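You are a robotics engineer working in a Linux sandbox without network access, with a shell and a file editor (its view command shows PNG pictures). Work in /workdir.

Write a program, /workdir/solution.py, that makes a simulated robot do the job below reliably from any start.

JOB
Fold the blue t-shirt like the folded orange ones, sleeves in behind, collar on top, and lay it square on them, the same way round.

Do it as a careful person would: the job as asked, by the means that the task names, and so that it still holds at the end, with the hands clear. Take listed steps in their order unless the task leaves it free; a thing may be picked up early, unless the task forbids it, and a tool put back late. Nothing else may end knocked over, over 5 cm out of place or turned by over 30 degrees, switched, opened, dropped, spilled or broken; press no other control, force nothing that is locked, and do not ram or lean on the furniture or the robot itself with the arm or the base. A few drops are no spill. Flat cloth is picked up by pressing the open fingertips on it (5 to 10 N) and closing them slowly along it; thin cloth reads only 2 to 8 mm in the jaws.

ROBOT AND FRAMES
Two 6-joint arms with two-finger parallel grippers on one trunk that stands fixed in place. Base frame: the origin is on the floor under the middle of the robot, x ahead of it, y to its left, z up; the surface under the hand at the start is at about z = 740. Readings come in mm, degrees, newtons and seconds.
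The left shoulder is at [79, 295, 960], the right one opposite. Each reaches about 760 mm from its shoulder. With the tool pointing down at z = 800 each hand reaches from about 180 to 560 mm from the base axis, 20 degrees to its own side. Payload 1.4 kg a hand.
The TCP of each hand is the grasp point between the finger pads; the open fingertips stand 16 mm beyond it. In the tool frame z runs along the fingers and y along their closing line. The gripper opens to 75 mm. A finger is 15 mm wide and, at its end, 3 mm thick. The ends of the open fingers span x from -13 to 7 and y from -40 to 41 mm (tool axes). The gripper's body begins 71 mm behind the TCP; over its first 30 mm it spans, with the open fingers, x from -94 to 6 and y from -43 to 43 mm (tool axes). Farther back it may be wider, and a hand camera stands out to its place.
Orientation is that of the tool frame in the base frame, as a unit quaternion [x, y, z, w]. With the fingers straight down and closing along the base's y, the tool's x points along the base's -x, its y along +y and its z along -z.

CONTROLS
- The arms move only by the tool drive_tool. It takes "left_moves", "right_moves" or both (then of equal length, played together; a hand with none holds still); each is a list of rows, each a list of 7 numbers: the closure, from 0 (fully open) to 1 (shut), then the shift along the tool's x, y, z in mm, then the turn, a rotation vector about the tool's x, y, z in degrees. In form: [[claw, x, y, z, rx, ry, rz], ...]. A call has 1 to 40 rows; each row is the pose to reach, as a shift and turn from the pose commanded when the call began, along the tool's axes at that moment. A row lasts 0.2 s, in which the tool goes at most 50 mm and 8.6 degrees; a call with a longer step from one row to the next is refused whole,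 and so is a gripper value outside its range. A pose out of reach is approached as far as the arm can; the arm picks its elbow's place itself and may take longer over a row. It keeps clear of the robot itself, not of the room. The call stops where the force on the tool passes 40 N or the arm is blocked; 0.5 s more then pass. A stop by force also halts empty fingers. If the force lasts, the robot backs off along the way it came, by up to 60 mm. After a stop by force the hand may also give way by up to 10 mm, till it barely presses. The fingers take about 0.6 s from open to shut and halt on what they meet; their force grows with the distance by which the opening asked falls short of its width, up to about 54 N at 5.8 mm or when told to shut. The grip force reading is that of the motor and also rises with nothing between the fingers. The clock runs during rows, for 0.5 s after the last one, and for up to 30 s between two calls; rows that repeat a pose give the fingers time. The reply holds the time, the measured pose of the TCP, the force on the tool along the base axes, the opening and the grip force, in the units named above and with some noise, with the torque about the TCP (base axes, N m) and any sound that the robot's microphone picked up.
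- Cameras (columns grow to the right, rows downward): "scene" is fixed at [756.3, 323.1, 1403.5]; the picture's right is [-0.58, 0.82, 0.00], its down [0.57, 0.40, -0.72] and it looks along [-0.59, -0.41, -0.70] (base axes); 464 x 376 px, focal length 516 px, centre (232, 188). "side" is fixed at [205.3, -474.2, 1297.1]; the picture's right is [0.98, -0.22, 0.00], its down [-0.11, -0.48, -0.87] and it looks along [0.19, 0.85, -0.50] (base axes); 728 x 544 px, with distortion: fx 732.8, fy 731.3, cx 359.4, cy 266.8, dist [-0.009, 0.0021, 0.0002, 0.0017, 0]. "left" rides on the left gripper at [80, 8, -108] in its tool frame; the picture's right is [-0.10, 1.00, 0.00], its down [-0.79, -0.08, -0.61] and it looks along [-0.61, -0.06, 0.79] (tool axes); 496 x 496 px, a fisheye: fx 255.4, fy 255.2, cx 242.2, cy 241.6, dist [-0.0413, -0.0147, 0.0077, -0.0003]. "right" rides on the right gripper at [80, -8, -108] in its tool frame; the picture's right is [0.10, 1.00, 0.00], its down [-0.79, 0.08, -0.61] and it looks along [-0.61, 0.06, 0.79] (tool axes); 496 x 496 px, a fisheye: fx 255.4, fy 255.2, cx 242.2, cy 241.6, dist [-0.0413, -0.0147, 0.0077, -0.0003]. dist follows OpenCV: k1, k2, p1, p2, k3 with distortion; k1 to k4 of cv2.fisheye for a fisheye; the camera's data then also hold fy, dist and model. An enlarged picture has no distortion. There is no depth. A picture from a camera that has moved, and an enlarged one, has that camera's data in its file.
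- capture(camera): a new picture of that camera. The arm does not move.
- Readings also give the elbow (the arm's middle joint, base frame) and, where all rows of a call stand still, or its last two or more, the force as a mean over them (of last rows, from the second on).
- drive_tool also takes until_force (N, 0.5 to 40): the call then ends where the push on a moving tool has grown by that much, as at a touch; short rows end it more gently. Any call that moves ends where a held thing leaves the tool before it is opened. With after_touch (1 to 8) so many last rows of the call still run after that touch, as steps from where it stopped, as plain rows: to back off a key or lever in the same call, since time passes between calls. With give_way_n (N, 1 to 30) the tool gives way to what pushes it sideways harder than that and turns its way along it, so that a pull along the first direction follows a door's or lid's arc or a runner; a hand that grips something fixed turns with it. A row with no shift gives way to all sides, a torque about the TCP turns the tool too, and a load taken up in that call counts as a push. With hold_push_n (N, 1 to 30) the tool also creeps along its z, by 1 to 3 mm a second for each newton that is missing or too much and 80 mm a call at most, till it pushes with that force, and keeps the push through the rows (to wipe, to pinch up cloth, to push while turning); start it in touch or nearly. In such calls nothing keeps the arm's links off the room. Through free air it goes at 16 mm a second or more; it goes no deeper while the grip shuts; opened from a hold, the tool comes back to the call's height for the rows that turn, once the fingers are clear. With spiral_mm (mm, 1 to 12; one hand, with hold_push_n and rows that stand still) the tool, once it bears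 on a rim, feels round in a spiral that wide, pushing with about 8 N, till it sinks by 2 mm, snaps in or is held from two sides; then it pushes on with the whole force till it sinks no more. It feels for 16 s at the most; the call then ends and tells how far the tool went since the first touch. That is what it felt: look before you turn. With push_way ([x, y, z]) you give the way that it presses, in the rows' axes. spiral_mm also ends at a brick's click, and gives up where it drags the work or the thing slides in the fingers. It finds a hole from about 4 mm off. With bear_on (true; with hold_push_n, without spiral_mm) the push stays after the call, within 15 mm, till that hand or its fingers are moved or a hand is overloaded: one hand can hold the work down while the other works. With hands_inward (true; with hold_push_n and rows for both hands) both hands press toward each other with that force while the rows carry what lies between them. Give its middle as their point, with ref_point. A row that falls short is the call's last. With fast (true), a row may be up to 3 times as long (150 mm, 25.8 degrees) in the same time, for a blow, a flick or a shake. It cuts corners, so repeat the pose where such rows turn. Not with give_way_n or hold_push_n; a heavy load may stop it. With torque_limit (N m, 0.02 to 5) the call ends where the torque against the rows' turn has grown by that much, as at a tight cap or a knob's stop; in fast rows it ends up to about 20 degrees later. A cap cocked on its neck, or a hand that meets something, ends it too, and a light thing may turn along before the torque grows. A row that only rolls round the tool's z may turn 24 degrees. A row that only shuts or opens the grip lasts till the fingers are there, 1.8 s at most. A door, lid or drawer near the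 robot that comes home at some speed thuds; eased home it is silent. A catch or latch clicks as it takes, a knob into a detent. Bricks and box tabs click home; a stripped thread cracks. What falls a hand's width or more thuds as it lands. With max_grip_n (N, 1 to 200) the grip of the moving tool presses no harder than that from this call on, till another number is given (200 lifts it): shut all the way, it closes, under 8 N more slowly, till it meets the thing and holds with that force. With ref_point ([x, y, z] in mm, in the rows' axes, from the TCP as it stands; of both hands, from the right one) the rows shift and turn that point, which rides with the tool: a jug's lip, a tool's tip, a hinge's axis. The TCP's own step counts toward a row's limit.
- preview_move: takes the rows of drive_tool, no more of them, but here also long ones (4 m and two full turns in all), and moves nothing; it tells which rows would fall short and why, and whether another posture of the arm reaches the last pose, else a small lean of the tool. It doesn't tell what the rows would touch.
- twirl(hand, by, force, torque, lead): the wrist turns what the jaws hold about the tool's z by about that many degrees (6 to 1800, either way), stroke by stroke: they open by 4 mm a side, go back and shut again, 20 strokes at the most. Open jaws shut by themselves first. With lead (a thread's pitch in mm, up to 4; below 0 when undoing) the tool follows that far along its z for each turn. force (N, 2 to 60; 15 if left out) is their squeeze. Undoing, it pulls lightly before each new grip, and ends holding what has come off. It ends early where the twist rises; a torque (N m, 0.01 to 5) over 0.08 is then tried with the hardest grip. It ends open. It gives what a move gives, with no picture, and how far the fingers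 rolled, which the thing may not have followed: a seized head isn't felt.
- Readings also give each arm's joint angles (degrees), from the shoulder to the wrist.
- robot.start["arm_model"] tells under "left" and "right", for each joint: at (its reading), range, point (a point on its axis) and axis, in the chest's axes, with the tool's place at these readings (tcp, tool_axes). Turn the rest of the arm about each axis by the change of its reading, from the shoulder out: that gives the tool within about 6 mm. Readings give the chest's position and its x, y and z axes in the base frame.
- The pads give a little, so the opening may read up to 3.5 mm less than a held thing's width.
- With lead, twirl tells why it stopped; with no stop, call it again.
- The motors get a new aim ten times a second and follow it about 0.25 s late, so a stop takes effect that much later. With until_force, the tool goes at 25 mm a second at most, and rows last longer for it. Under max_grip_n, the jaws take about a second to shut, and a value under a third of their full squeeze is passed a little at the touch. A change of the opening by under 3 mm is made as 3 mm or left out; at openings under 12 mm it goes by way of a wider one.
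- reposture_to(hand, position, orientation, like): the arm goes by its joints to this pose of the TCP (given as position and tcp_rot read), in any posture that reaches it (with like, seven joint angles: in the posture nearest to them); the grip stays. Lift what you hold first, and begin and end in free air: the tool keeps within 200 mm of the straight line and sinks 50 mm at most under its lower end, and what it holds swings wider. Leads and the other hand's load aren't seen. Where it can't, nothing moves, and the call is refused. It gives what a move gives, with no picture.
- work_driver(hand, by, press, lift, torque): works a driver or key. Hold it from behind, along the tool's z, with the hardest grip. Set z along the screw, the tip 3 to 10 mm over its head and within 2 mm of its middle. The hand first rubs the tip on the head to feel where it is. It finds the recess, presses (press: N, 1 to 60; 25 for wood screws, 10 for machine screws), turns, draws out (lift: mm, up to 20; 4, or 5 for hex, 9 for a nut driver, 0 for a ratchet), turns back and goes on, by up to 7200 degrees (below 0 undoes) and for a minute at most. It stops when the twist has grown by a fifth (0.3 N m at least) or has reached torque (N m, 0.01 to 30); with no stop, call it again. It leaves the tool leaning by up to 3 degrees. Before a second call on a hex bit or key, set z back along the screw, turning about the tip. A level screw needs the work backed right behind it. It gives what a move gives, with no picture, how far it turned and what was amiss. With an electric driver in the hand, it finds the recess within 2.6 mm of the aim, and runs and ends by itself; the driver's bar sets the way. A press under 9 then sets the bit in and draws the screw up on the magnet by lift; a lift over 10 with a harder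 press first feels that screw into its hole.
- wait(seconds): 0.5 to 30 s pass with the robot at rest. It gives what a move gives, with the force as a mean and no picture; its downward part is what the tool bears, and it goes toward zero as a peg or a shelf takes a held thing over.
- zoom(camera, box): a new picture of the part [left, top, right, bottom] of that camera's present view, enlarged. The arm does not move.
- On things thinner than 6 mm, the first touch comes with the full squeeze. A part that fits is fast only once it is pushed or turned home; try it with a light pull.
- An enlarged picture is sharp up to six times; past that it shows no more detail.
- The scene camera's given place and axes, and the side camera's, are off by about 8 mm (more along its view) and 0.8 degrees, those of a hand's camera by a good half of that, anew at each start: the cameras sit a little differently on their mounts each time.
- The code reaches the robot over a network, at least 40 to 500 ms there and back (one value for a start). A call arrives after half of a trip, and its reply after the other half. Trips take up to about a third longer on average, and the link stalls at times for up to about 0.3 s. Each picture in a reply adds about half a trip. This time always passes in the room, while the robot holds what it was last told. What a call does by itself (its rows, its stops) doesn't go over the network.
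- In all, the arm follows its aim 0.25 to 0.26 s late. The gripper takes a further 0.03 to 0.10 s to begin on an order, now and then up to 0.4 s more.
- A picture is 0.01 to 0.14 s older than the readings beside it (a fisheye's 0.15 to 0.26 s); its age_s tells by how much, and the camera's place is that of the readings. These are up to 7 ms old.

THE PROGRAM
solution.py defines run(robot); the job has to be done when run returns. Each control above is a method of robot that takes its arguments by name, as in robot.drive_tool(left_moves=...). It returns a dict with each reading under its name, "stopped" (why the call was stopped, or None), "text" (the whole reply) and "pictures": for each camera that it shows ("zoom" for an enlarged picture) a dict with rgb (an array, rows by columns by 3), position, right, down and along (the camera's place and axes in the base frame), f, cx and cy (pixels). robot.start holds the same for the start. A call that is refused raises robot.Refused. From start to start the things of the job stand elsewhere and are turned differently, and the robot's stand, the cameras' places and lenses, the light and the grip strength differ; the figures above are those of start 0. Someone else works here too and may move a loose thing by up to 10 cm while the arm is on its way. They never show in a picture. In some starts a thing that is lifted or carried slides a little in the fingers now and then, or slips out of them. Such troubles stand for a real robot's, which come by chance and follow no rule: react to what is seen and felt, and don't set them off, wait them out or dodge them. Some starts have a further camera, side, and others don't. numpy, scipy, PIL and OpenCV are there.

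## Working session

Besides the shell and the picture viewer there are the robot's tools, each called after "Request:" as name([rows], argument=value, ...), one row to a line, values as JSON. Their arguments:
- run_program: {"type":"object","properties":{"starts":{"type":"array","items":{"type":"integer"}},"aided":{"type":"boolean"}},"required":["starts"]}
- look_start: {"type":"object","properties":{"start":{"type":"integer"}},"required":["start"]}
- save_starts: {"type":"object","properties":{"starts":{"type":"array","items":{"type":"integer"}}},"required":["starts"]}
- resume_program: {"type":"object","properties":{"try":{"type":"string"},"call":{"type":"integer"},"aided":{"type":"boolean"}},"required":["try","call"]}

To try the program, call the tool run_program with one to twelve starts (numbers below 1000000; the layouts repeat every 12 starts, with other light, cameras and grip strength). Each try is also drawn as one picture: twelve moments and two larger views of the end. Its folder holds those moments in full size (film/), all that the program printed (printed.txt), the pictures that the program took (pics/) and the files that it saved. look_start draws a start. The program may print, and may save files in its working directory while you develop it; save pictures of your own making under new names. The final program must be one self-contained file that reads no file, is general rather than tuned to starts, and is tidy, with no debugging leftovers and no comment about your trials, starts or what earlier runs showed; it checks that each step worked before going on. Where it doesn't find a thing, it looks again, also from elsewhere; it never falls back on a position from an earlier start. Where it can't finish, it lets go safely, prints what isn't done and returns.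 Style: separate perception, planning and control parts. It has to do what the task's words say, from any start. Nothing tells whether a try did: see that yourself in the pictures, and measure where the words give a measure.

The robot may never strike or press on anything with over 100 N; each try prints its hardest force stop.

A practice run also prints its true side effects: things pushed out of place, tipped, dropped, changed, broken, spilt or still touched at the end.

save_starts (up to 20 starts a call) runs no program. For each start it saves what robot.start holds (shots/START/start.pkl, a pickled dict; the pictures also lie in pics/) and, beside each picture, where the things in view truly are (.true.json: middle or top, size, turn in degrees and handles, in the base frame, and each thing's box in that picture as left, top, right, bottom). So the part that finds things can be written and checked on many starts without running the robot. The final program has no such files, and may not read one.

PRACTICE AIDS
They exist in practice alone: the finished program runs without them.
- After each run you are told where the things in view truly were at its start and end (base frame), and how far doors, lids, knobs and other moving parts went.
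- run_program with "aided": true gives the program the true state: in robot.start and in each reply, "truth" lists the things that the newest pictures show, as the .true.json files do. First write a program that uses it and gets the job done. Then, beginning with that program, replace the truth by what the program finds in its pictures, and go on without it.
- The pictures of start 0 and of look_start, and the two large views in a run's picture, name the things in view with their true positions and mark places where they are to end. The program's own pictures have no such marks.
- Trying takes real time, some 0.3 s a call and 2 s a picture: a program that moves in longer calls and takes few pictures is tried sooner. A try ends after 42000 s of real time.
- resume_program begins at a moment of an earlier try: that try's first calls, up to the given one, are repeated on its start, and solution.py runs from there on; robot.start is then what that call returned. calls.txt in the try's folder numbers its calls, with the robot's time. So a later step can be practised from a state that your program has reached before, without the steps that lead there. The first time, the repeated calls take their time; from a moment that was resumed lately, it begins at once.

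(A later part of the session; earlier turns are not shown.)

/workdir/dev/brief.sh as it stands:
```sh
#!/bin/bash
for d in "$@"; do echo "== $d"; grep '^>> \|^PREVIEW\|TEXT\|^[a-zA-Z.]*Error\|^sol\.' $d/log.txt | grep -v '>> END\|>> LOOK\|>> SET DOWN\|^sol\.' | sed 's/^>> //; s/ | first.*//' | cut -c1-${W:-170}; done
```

View /tmp/m.png

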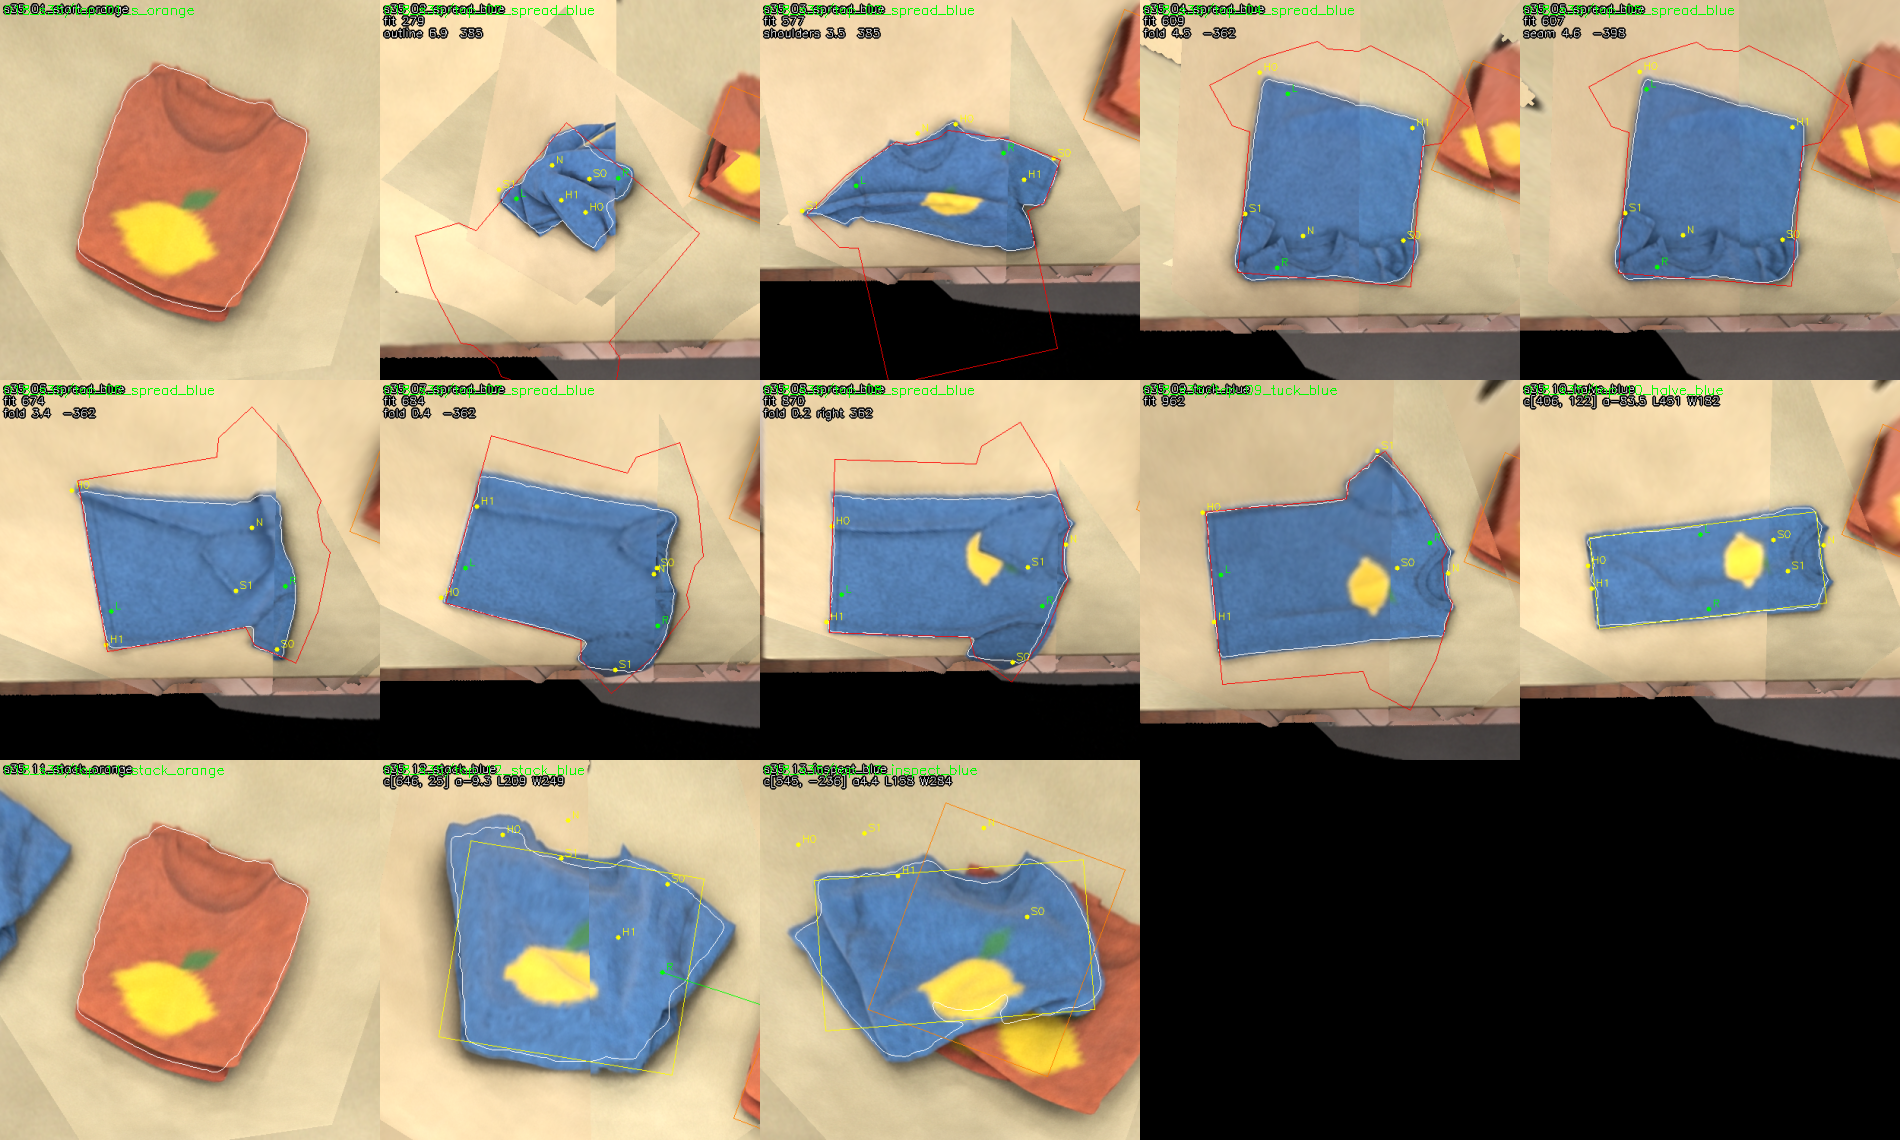

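View /tmp/m2.png

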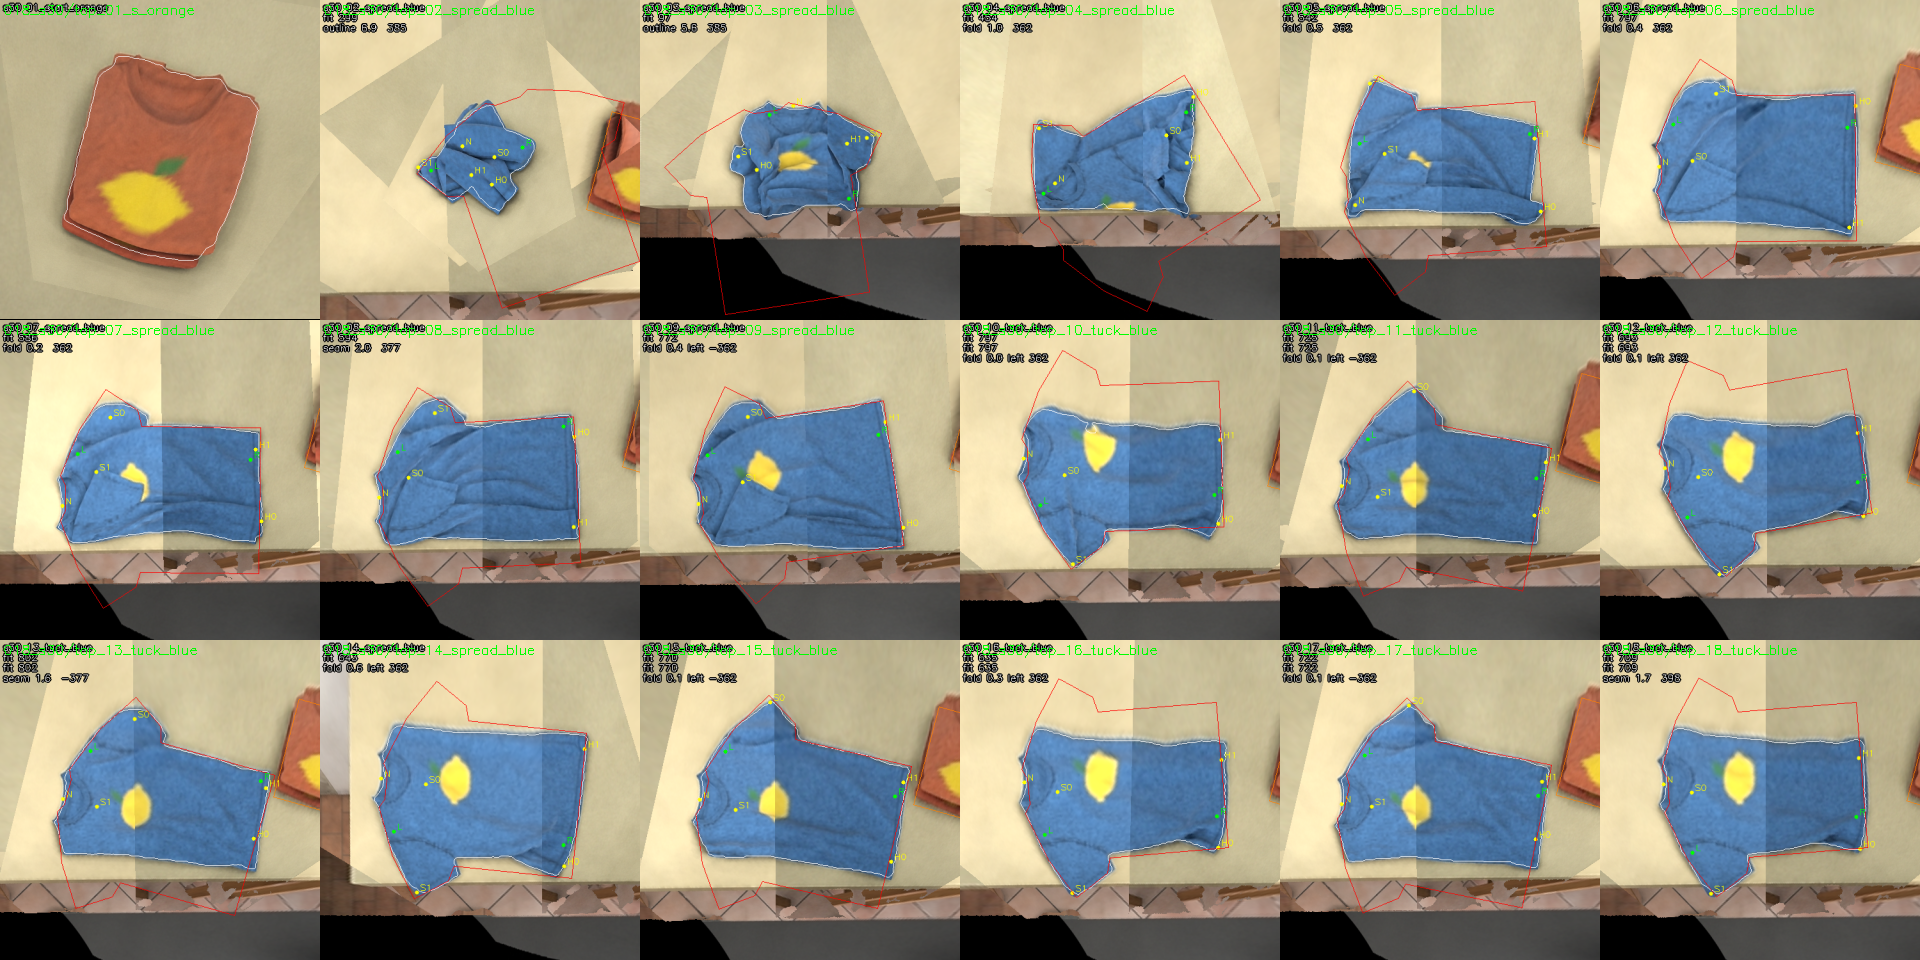

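```bash
cd /workdir/runs; for s in 24 25 26 27 31 33 34; do W=150 ../dev/brief.sh 018_start$s | grep -v '^pinch\|^lie\|^taut\|^pile' | awk '/^STEP/{printf "\n%s %s:",$2,$4;next}{printf " %s;",$0}' | cut -c1-210; done
```

```text
 == 018_start24;
spread 28: HOLD outline 6.8 rank 0 gap 205 slack True lay [300, 160] -5.0 385 2.9 None;
spread 50: HOLD outline 5.4 rank 0 gap 283 slack True lay [300, 160] -5.0 385 2.9 None;
spread 66: HOLD outline 4.7 rank 0 gap 391 slack True lay [300, 160] -5.0 385 2.9 None;
spread 82: HOLD shoulders 3.6 rank 0 gap 298 slack True lay [300, 160] -5.0 385 1.6 None;
spread 96: HOLD hem 4.7 rank 0 gap 302 slack True lay [300, 140] -5.0 395 3.2 None;
spread 110: HOLD fold 4.0 rank 0 gap 345 slack True lay [360, 40] 0.0 362 1.3 left;
tuck 126: PRINT flaws [2.9 2.3 0.9 5.8 9.5 1.1] 29 122;
spread 132: HOLD outline 5.1 rank 0 gap 388 slack True lay [300, 160] -5.0 385 2.9 None;
spread 140: HOLD shoulders 3.7 rank 0 gap 298 slack True lay [300, 160] -5.0 385 1.6 None;
spread 156: HOLD hem 4.0 rank 0 gap 302 slack True lay [300, 140] -5.0 395 3.2 None;
spread 170: HOLD outline 5.3 rank 2 gap 355 slack True lay [300, 160] -5.0 385 2.9 None; PREVIEW right hand would fall short: row 24, 25 (row 24: the arm would meet the other arm; short by 14.0 mm and 0.0 degre
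spread 179: HOLD seam 5.3 rank 1 gap 329 slack True lay [520, 200] -5.0 -398 0.0 None;     TEXT right hand out of reach, approached as far as the arm can: row 2 (row 2: the arm would meet the other arm; short b
spread 193: HOLD fold 2.9 rank 0 gap 356 slack True lay [300, 60] 0.0 362 0.0 None; TIMEOUT;
 == 018_start25;
spread 28: HOLD outline 6.9 rank 0 gap 205 slack True lay [300, 160] -5.0 385 2.8 None;
spread 50: HOLD outline 4.9 rank 0 gap 324 slack True lay [300, 160] -5.0 385 2.8 None;
spread 66: HOLD fold 4.6 rank 0 gap 336 slack True lay [500, 20] -20.0 -362 1.2 left;
tuck 82: PRINT flaws [0.2 2.8 2.6 1.8 1.6 0.3] 174 151;
spread 88: HOLD fold 1.3 rank 1 gap 394 slack False lay [500, 20] -20.0 -362 1.2 left;
tuck 94: PRINT flaws [0.7 0.1 0.2 1.5 0.1 0.2] 98 102;
spread 100: HOLD fold 0.2 rank 0 gap 402 slack False lay [360, -20] 10.0 362 1.3 left;
tuck 106: PRINT flaws [0.3 0.1 1.1 0.7 0.2 0.1] 91 126;
spread 112: HOLD fold 0.1 rank 0 gap 410 slack False lay [500, 20] -20.0 -362 1.3 left;
tuck 118: PRINT flaws [0.5 0.  1.3 0.7 0.3 0. ] 95 129;
spread 124: HOLD seam 1.5 rank 0 gap 398 slack True lay [300, 0] 0.0 398 0.0 None;
spread 132: HOLD fold 0.0 rank 0 gap 412 slack False lay [500, 20] -20.0 -362 1.3 left;
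tuck 144: PRINT flaws [0.4 0.  1.3 0.6 0.2 0. ] 95 128;
spread 150: HOLD fold 0.0 rank 0 gap 416 slack False lay [360, 0] 10.0 362 1.3 left;
tuck 156: PRINT flaws [0.4 0.1 0.3 0.5 0.2 0.1] 95 110;
halve 166: box c[426, 16] a98.1 L454 W185 ragged 8 -7; packet lay [300, -80] 0.0 238 12.5 [270, 270];
stack 176: box c[455, -94] a59.5 L197 W145 ragged 27 -54;
spread 186: HOLD outline 6.4 rank 0 gap 205 slack True lay [300, 160] -5.0 385 2.8 None;
spread 196: HOLD outline 5.3 rank 0 gap 327 slack True lay [300, 160] -5.0 385 2.8 None;
spread 212: HOLD outline 5.1 rank 0 gap 385 slack True lay [300, 160] -5.0 385 2.8 None; TIMEOUT;
 == 018_start26;
spread 28: HOLD outline 6.8 rank 0 gap 210 slack True lay [320, 80] -5.0 350 4.4 None;
spread 48: HOLD outline 4.8 rank 0 gap 354 slack True lay [320, 80] -5.0 350 4.4 None; PRINT spread: a pinch came up empty;
spread 58: HOLD outline 5.4 rank 0 gap 367 slack True lay [320, 80] -5.0 350 4.4 None;
spread 74: HOLD outline 5.0 rank 0 gap 313 slack True lay [320, 80] -5.0 350 4.4 None;
spread 90: HOLD fold 0.4 rank 0 gap 409 slack False lay [340, 40] -10.0 362 1.3 left;
tuck 102: PRINT flaws [7.3 3.2 2.8 1.7 7.8 0. ] 4 55;
spread 108: HOLD fold 0.0 rank 0 gap 404 slack False lay [560, -20] 0.0 -362 1.4 left;
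tuck 114: PRINT flaws [0.7 0.2 1.6 0.5 0.2 0. ] 88 134;
spread 120: HOLD fold 0.0 rank 0 gap 407 slack False lay [340, 40] -10.0 362 1.3 left;
tuck 126: PRINT flaws [0.4 0.4 1.2 0.5 0.1 0. ] 104 127;
spread 132: HOLD fold 0.0 rank 0 gap 412 slack False lay [560, 0] 0.0 -362 1.4 left;
tuck 138: PRINT flaws [0.6 0.4 1.2 0.5 0.2 0. ] 83 127;
spread 144: HOLD seam 1.5 rank 0 gap 400 slack True lay [320, -20] 0.0 398 0.0 None;
spread 154: HOLD fold 0.2 rank 0 gap 408 slack False lay [560, -20] 0.0 -362 1.4 left;
tuck 166: PRINT flaws [0.7 0.2 0.9 0.5 0.2 0. ] 88 121;
halve 176: box c[482, -24] a94.5 L451 W190 ragged 16 -6; packet lay [480, -120] -5.0 238 3.3 [270, 270];     TEXT stopped in row 15 (left hand): the held thing left the tool; the commanded pose is now the measu
halve 188:
spread 194: HOLD outline 6.1 rank 0 gap 169 slack True lay [320, 80] -5.0 350 4.4 None;
spread 204: HOLD outline 5.1 rank 0 gap 304 slack True lay [320, 80] -5.0 350 4.4 None; TIMEOUT;
 == 018_start27;
spread 28: HOLD outline 6.7 rank 0 gap 182 slack True lay [320, 80] -5.0 350 4.4 None; PRINT spread: a pinch came up empty;
spread 38: HOLD outline 6.4 rank 0 gap 165 slack True lay [320, 80] -5.0 350 4.4 None; PRINT spread: the arms have no room for this move;
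spread 52: HOLD outline 7.1 rank 0 gap 121 slack True lay [320, 80] -5.0 350 4.4 None;
spread 68: HOLD outline 5.5 rank 0 gap 260 slack True lay [320, 80] -5.0 350 4.4 None;
spread 86: HOLD outline 5.1 rank 0 gap 319 slack True lay [320, 80] -5.0 350 4.4 None;
spread 102: HOLD outline 5.5 rank 0 gap 309 slack True lay [320, 80] -5.0 350 4.4 None;
spread 116: HOLD outline 5.3 rank 0 gap 291 slack True lay [320, 80] -5.0 350 4.4 None;
spread 130: HOLD outline 4.9 rank 0 gap 391 slack True lay [320, 80] -5.0 350 4.4 None;     TEXT right hand out of reach, approached as far as the arm can: row 2 (row 2: the arm would meet the other arm; short 
spread 144: HOLD fold 4.8 rank 0 gap 320 slack True lay [540, 160] -5.0 -362 0.0 None;
spread 160: HOLD outline 5.5 rank 0 gap 320 slack True lay [320, 80] -5.0 350 4.4 None; TIMEOUT;
 == 018_start31;
spread 28: HOLD outline 6.8 rank 0 gap 213 slack True lay [300, 160] -5.0 385 2.7 None;
spread 48: HOLD outline 4.6 rank 0 gap 366 slack True lay [300, 160] -5.0 385 2.7 None;
spread 62: HOLD hem 4.3 rank 0 gap 302 slack True lay [300, 140] -5.0 395 3.0 None;
spread 76: HOLD fold 2.8 rank 0 gap 365 slack True lay [340, 60] 10.0 362 0.7 right; PREVIEW left hand would fall short: row 2 (row 2: the arm would meet the other arm; short by 11.0 mm and 0.0 degrees; another
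spread 89: HOLD outline 6.0 rank 0 gap 393 slack True lay [300, 160] -5.0 385 2.7 None;
spread 107: HOLD shoulders 3.5 rank 0 gap 298 slack True lay [300, 160] -5.0 385 1.4 None;
spread 123: HOLD outline 4.8 rank 0 gap 286 slack True lay [300, 160] -5.0 385 2.7 None;
spread 137: HOLD outline 4.7 rank 0 gap 455 slack True lay [320, 0] 0.0 385 2.6 None;
spread 151: HOLD outline 5.4 rank 0 gap 293 slack True lay [300, 160] -5.0 385 2.7 None;
spread 167: HOLD seam 4.6 rank 0 gap 363 slack True lay [520, 180] -5.0 -377 0.0 None;
spread 183: HOLD fold 0.3 rank 0 gap 401 slack False lay [340, 60] 10.0 362 0.7 right;
tuck 195: PRINT flaws [0.3 0.4 0.8 0.3 0.1 0. ] 106 119;
halve 205: box c[390, 68] a-80.0 L447 W181 ragged 16 -5; packet lay [420, -80] -5.0 238 7.7 [90, 90]; PRINT halve: a pinch came up empty;
halve 215: box c[409, 81] a-80.7 L418 W183 ragged 15 -10;
spread 221: HOLD outline 6.0 rank 0 gap 411 slack True lay [300, 180] -5.0 385 2.4 None; TIMEOUT;
 == 018_start33;
spread 28: HOLD outline 7.0 rank 0 gap 205 slack True lay [300, 60] 0.0 385 2.8 None;
spread 50: HOLD shoulders 3.5 rank 0 gap 298 slack True lay [300, 60] 0.0 385 1.5 None;
spread 64: HOLD outline 5.3 rank 0 gap 310 slack True lay [300, 60] 0.0 385 2.8 None;
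spread 82: HOLD outline 5.3 rank 0 gap 306 slack True lay [300, 60] 0.0 385 2.8 None;
spread 98: HOLD hem 4.0 rank 0 gap 302 slack True lay [300, 40] 0.0 395 2.9 None;
spread 116: HOLD outline 5.3 rank 0 gap 329 slack True lay [300, 60] 0.0 385 2.8 None;
spread 134: HOLD outline 5.4 rank 0 gap 367 slack True lay [300, 60] 0.0 385 2.8 None;
spread 150: HOLD fold 0.7 rank 0 gap 399 slack False lay [560, 120] -5.0 -362 0.0 None;
spread 162: HOLD outline 5.1 rank 0 gap 361 slack True lay [300, 60] 0.0 385 2.8 None;
spread 176: HOLD side 4.2 rank 0 gap 344 slack True lay [320, 40] 0.0 375 2.2 None;
spread 192: HOLD seam 2.8 rank 0 gap 372 slack True lay [560, 160] -5.0 -372 0.2 None;
spread 208: HOLD fold 0.9 rank 0 gap 382 slack True lay [360, 40] 0.0 362 1.4 left;
tuck 224: PRINT flaws [0.3 1.4 0.5 2.4 1.2 0.7] 134 113;
spread 230: HOLD fold 2.8 rank 0 gap 415 slack False lay [360, 60] -5.0 362 1.4 left;
tuck 236: PRINT flaws [0.6 1.6 0.7 1.  1.6 0.2] 48 118;
spread 242: HOLD fold 0.8 rank 0 gap 393 slack True lay [540, 20] -5.0 -337 1.8 left;
tuck 252: PRINT flaws [0.4 3.5 1.9 2.6 4.9 0.2] -4 138;
spread 258: HOLD fold 0.3 rank 0 gap 404 slack False lay [360, 60] -5.0 362 1.4 left;
tuck 264: PRINT flaws [0.4 1.7 1.7 1.4 1.9 0.5] 46 135;
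spread 270: HOLD seam 3.2 rank 0 gap 357 slack True lay [560, 160] -5.0 -372 0.2 None; TIMEOUT;
 == 018_start34;
spread 28: HOLD outline 6.8 rank 0 gap 220 slack True lay [300, 160] -5.0 385 3.4 None;
spread 50: HOLD outline 4.8 rank 0 gap 330 slack True lay [300, 160] -5.0 385 3.4 None;
spread 66: HOLD fold 0.8 rank 0 gap 385 slack True lay [540, 60] -5.0 -337 2.2 left;
tuck 82: PRINT flaws [0.5 0.3 1.5 0.5 0.3 0. ] 102 132;
spread 88: HOLD fold 0.0 rank 0 gap 415 slack False lay [360, 60] 5.0 362 1.5 left;
tuck 94: PRINT flaws [0.3 0.2 0.8 0.9 0.1 0. ] 89 119;
halve 104: box c[407, 65] a92.8 L449 W187 ragged 17 -6; packet lay [320, 240] 20.0 238 5.9 [270, 280];     TEXT left hand out of reach, approached as far as the arm can: row 28 (row 28: the arm would meet the o
halve 116: box c[421, 66] a93.0 L424 W193 ragged 12 -9;
spread 122: HOLD outline 6.1 rank 0 gap 417 slack True lay [300, 180] -5.0 385 3.3 None;
spread 132: HOLD outline 5.3 rank 1 gap 281 slack True lay [300, 160] -5.0 385 3.4 None;
spread 148: HOLD outline 5.1 rank 1 gap 386 slack True lay [300, 160] -5.0 385 3.4 None;
spread 164: HOLD outline 5.6 rank 2 gap 363 slack True lay [300, 160] -5.0 385 3.4 None;
spread 180: HOLD fold 3.0 rank 0 gap 355 slack True lay [300, 60] 0.0 362 0.0 None;
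spread 196: HOLD fold 0.9 rank 0 gap 418 slack False lay [520, 200] 0.0 -362 0.0 None;
spread 208: HOLD fold 1.9 rank 0 gap 373 slack True lay [540, 140] -5.0 -362 0.0 None; TIMEOUT;
```

```bash
cd /workdir/runs; cat ../dev/mont.py; sed -i 's/cv2.putText(.*$/pass/' ../dev/mont.py; python3 ../dev/mont.py /tmp/m.png 6 330 018_start25/top_*blue*; python3 ../dev/mont.py /tmp/m2.png 6 330 018_start26/top_*blue*;  python3 ../dev/mont.py /tmp/m3.png 6 330 018_start24/top_*blue* 018_start27/top_*blue*
```

```text
import sys,cv2,numpy as np,pickle
# mont.py out cols size files...
out,cols,size=sys.argv[1],int(sys.argv[2]),int(sys.argv[3]);ims=[]
for f in sys.argv[4:]:
    im=pickle.load(open(f,'rb'))['pic']['rgb'][...,::-1].copy() if f.endswith('.pkl') else cv2.imread(f)
    k=size/max(im.shape[:2]);im=cv2.resize(im,None,fx=k,fy=k,interpolation=cv2.INTER_AREA if k<1 else cv2.INTER_CUBIC)
    cv2.putText(im,'/'.join(f.split('/')[-2:]).replace('shot_','').replace('start','s').rsplit('.',1)[0][-34:],(3,14),0,.45,(0,255,0),1);ims.append(im)
H=max(i.shape[0] for i in ims);W=max(i.shape[1] for i in ims)
ims=[np.pad(i,((0,H-i.shape[0]),(0,W-i.shape[1]),(0,0))) for i in ims]
while len(ims)%cols: ims.append(np.zeros_like(ims[0]))
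cv2.imwrite(out,np.vstack([np.hstack(ims[i:i+cols]) for i in range(0,len(ims),cols)]))Traceback (most recent call last):
  File "/workdir/runs/../dev/mont.py", line 8, in <module>
    H=max(i.shape[0] for i in ims);W=max(i.shape[1] for i in ims)
ValueError: max() iterable argument is empty
Traceback (most recent call last):
  File "/workdir/runs/../dev/mont.py", line 8, in <module>
    H=max(i.shape[0] for i in ims);W=max(i.shape[1] for i in ims)
ValueError: max() iterable argument is empty
Traceback (most recent call last):
  File "/workdir/runs/../dev/mont.py", line 8, in <module>
    H=max(i.shape[0] for i in ims);W=max(i.shape[1] for i in ims)
ValueError: max() iterable argument is empty
```

View /tmp/m.png

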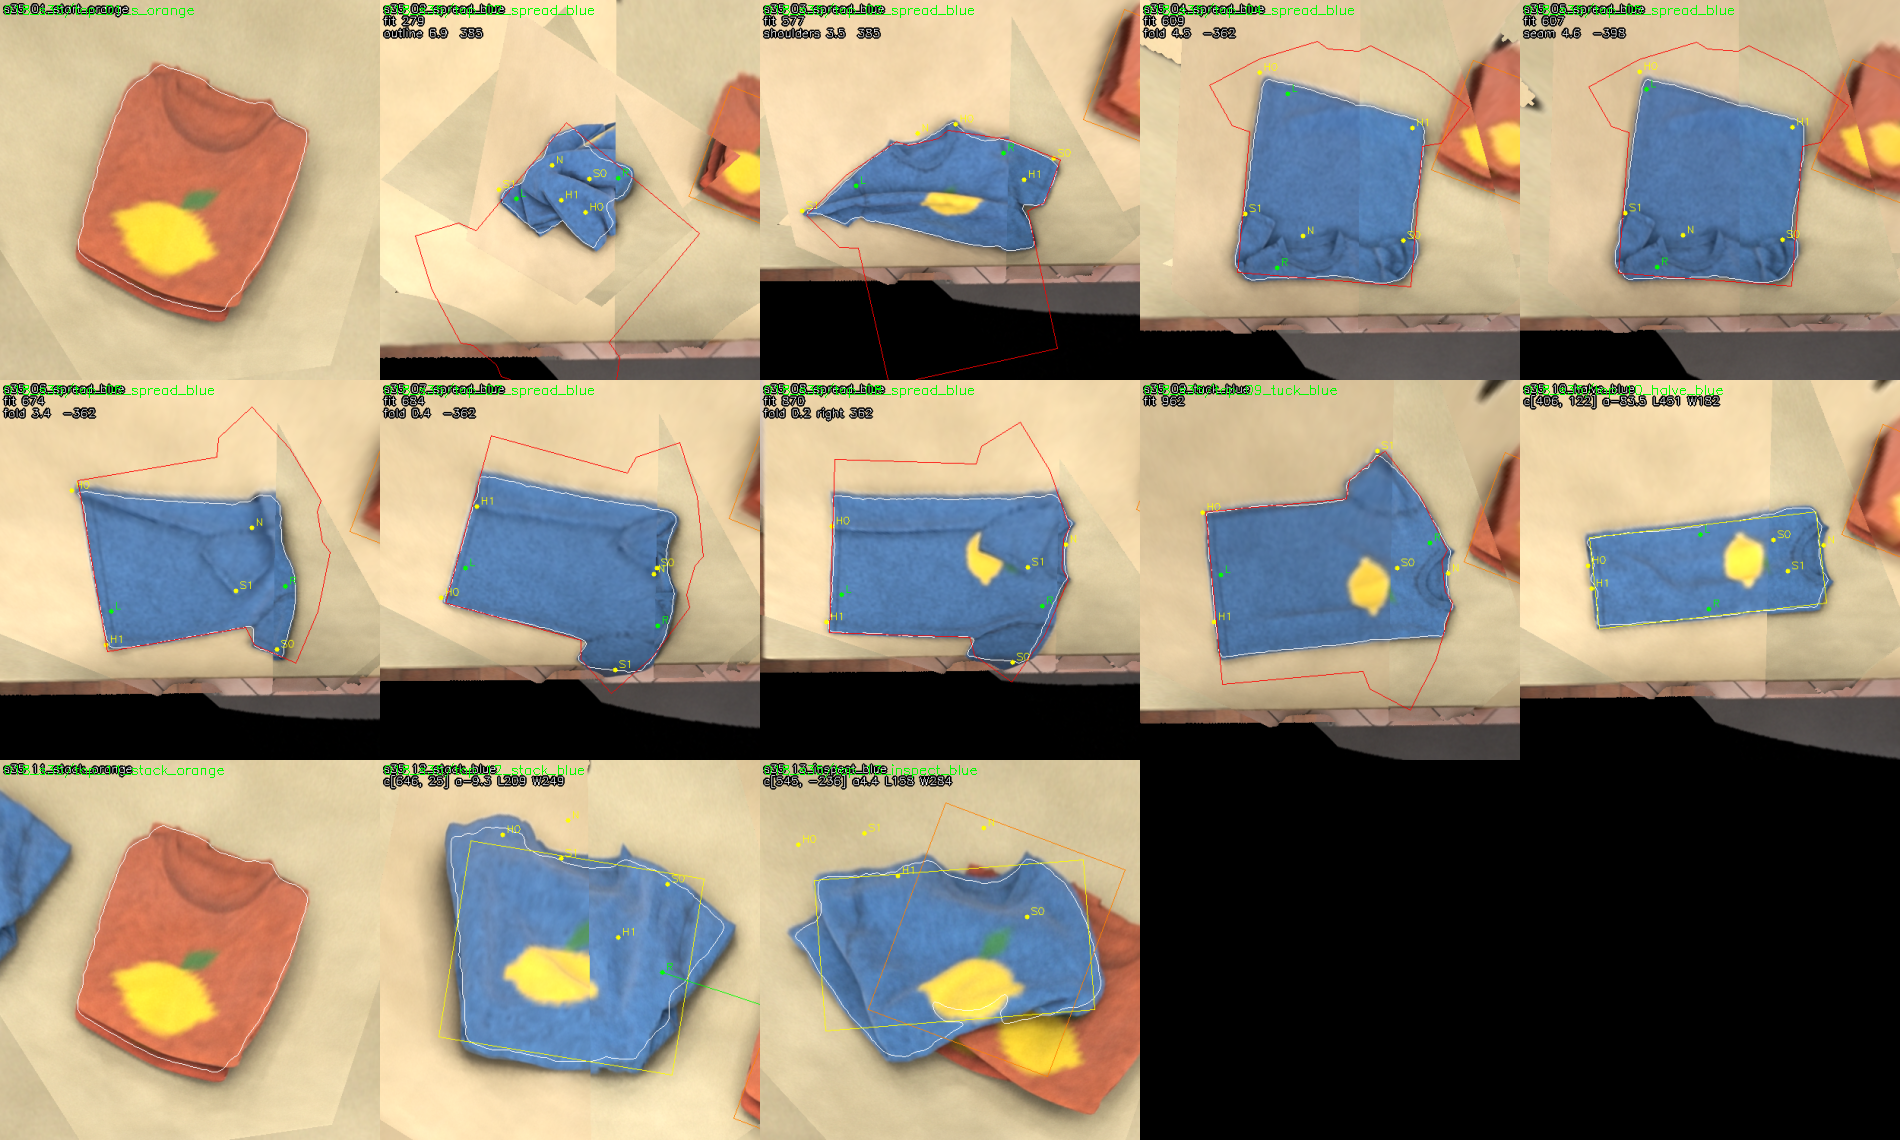

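View /tmp/m2.png

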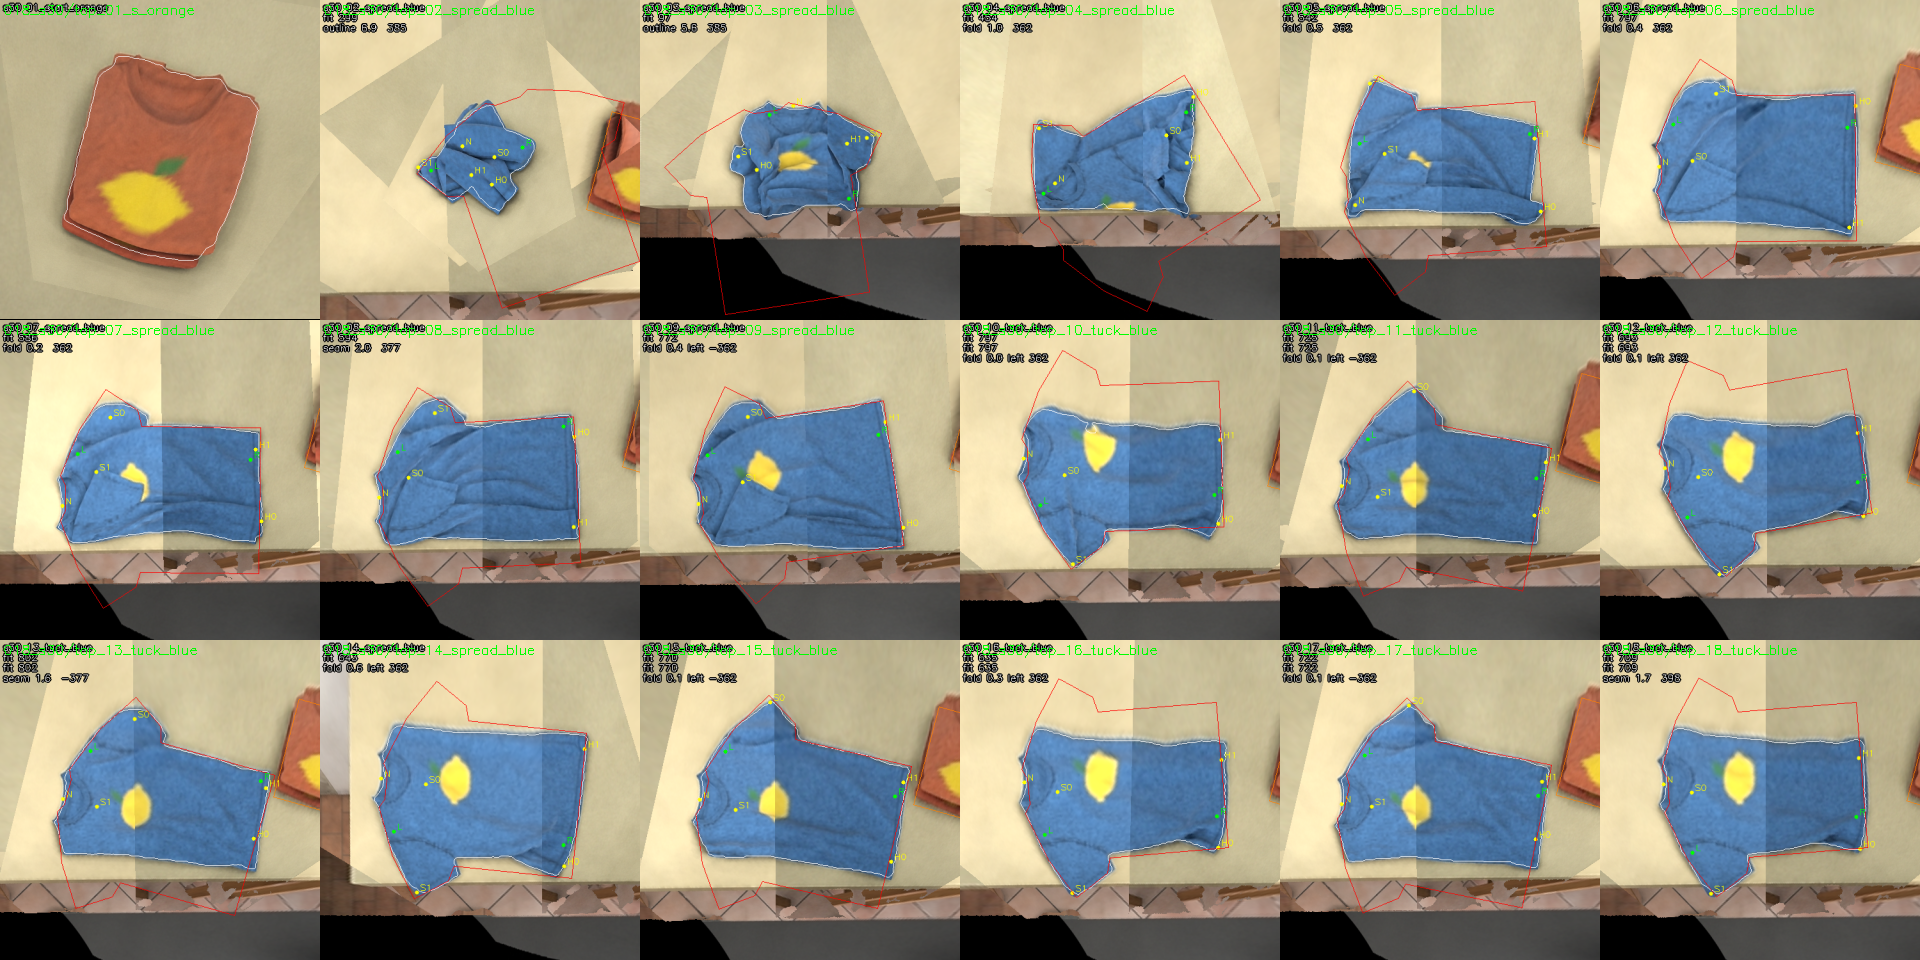

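View /tmp/m3.png

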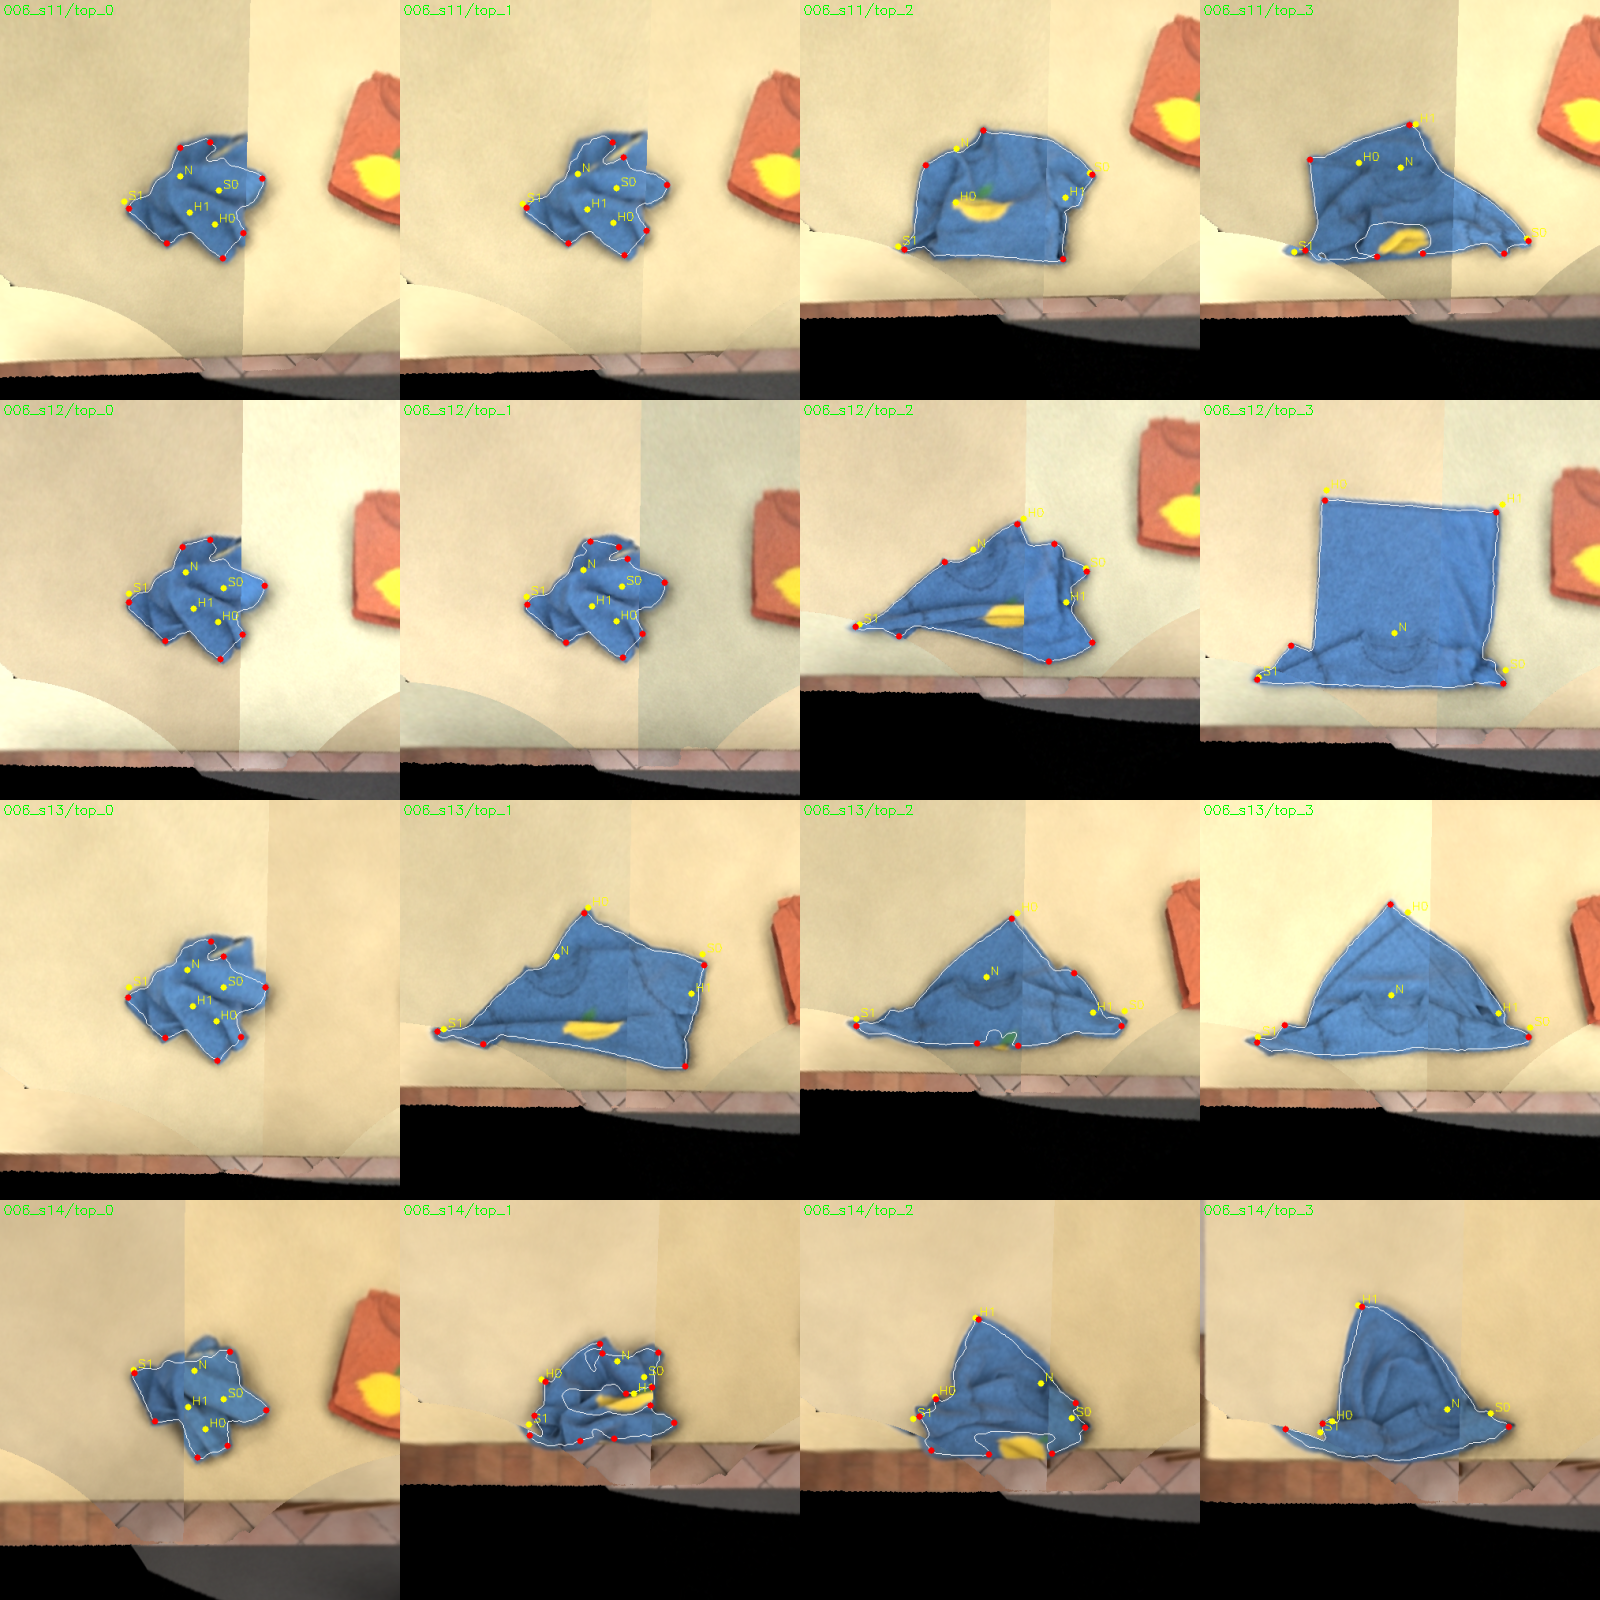

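```bash
cd /workdir/runs; sed -i 's/^    pass$/    ims.append(im)/' ../dev/mont.py; rm -f /tmp/m*.png; python3 ../dev/mont.py /tmp/m.png 6 330 018_start25/top_*blue*; python3 ../dev/mont.py /tmp/m2.png 6 330 018_start26/top_*blue*;  python3 ../dev/mont.py /tmp/m3.png 6 330 018_start24/top_*blue* 018_start27/top_*blue*; ls /tmp/m*.png
```

```text
/tmp/m.png
/tmp/m2.png
/tmp/m3.png
```

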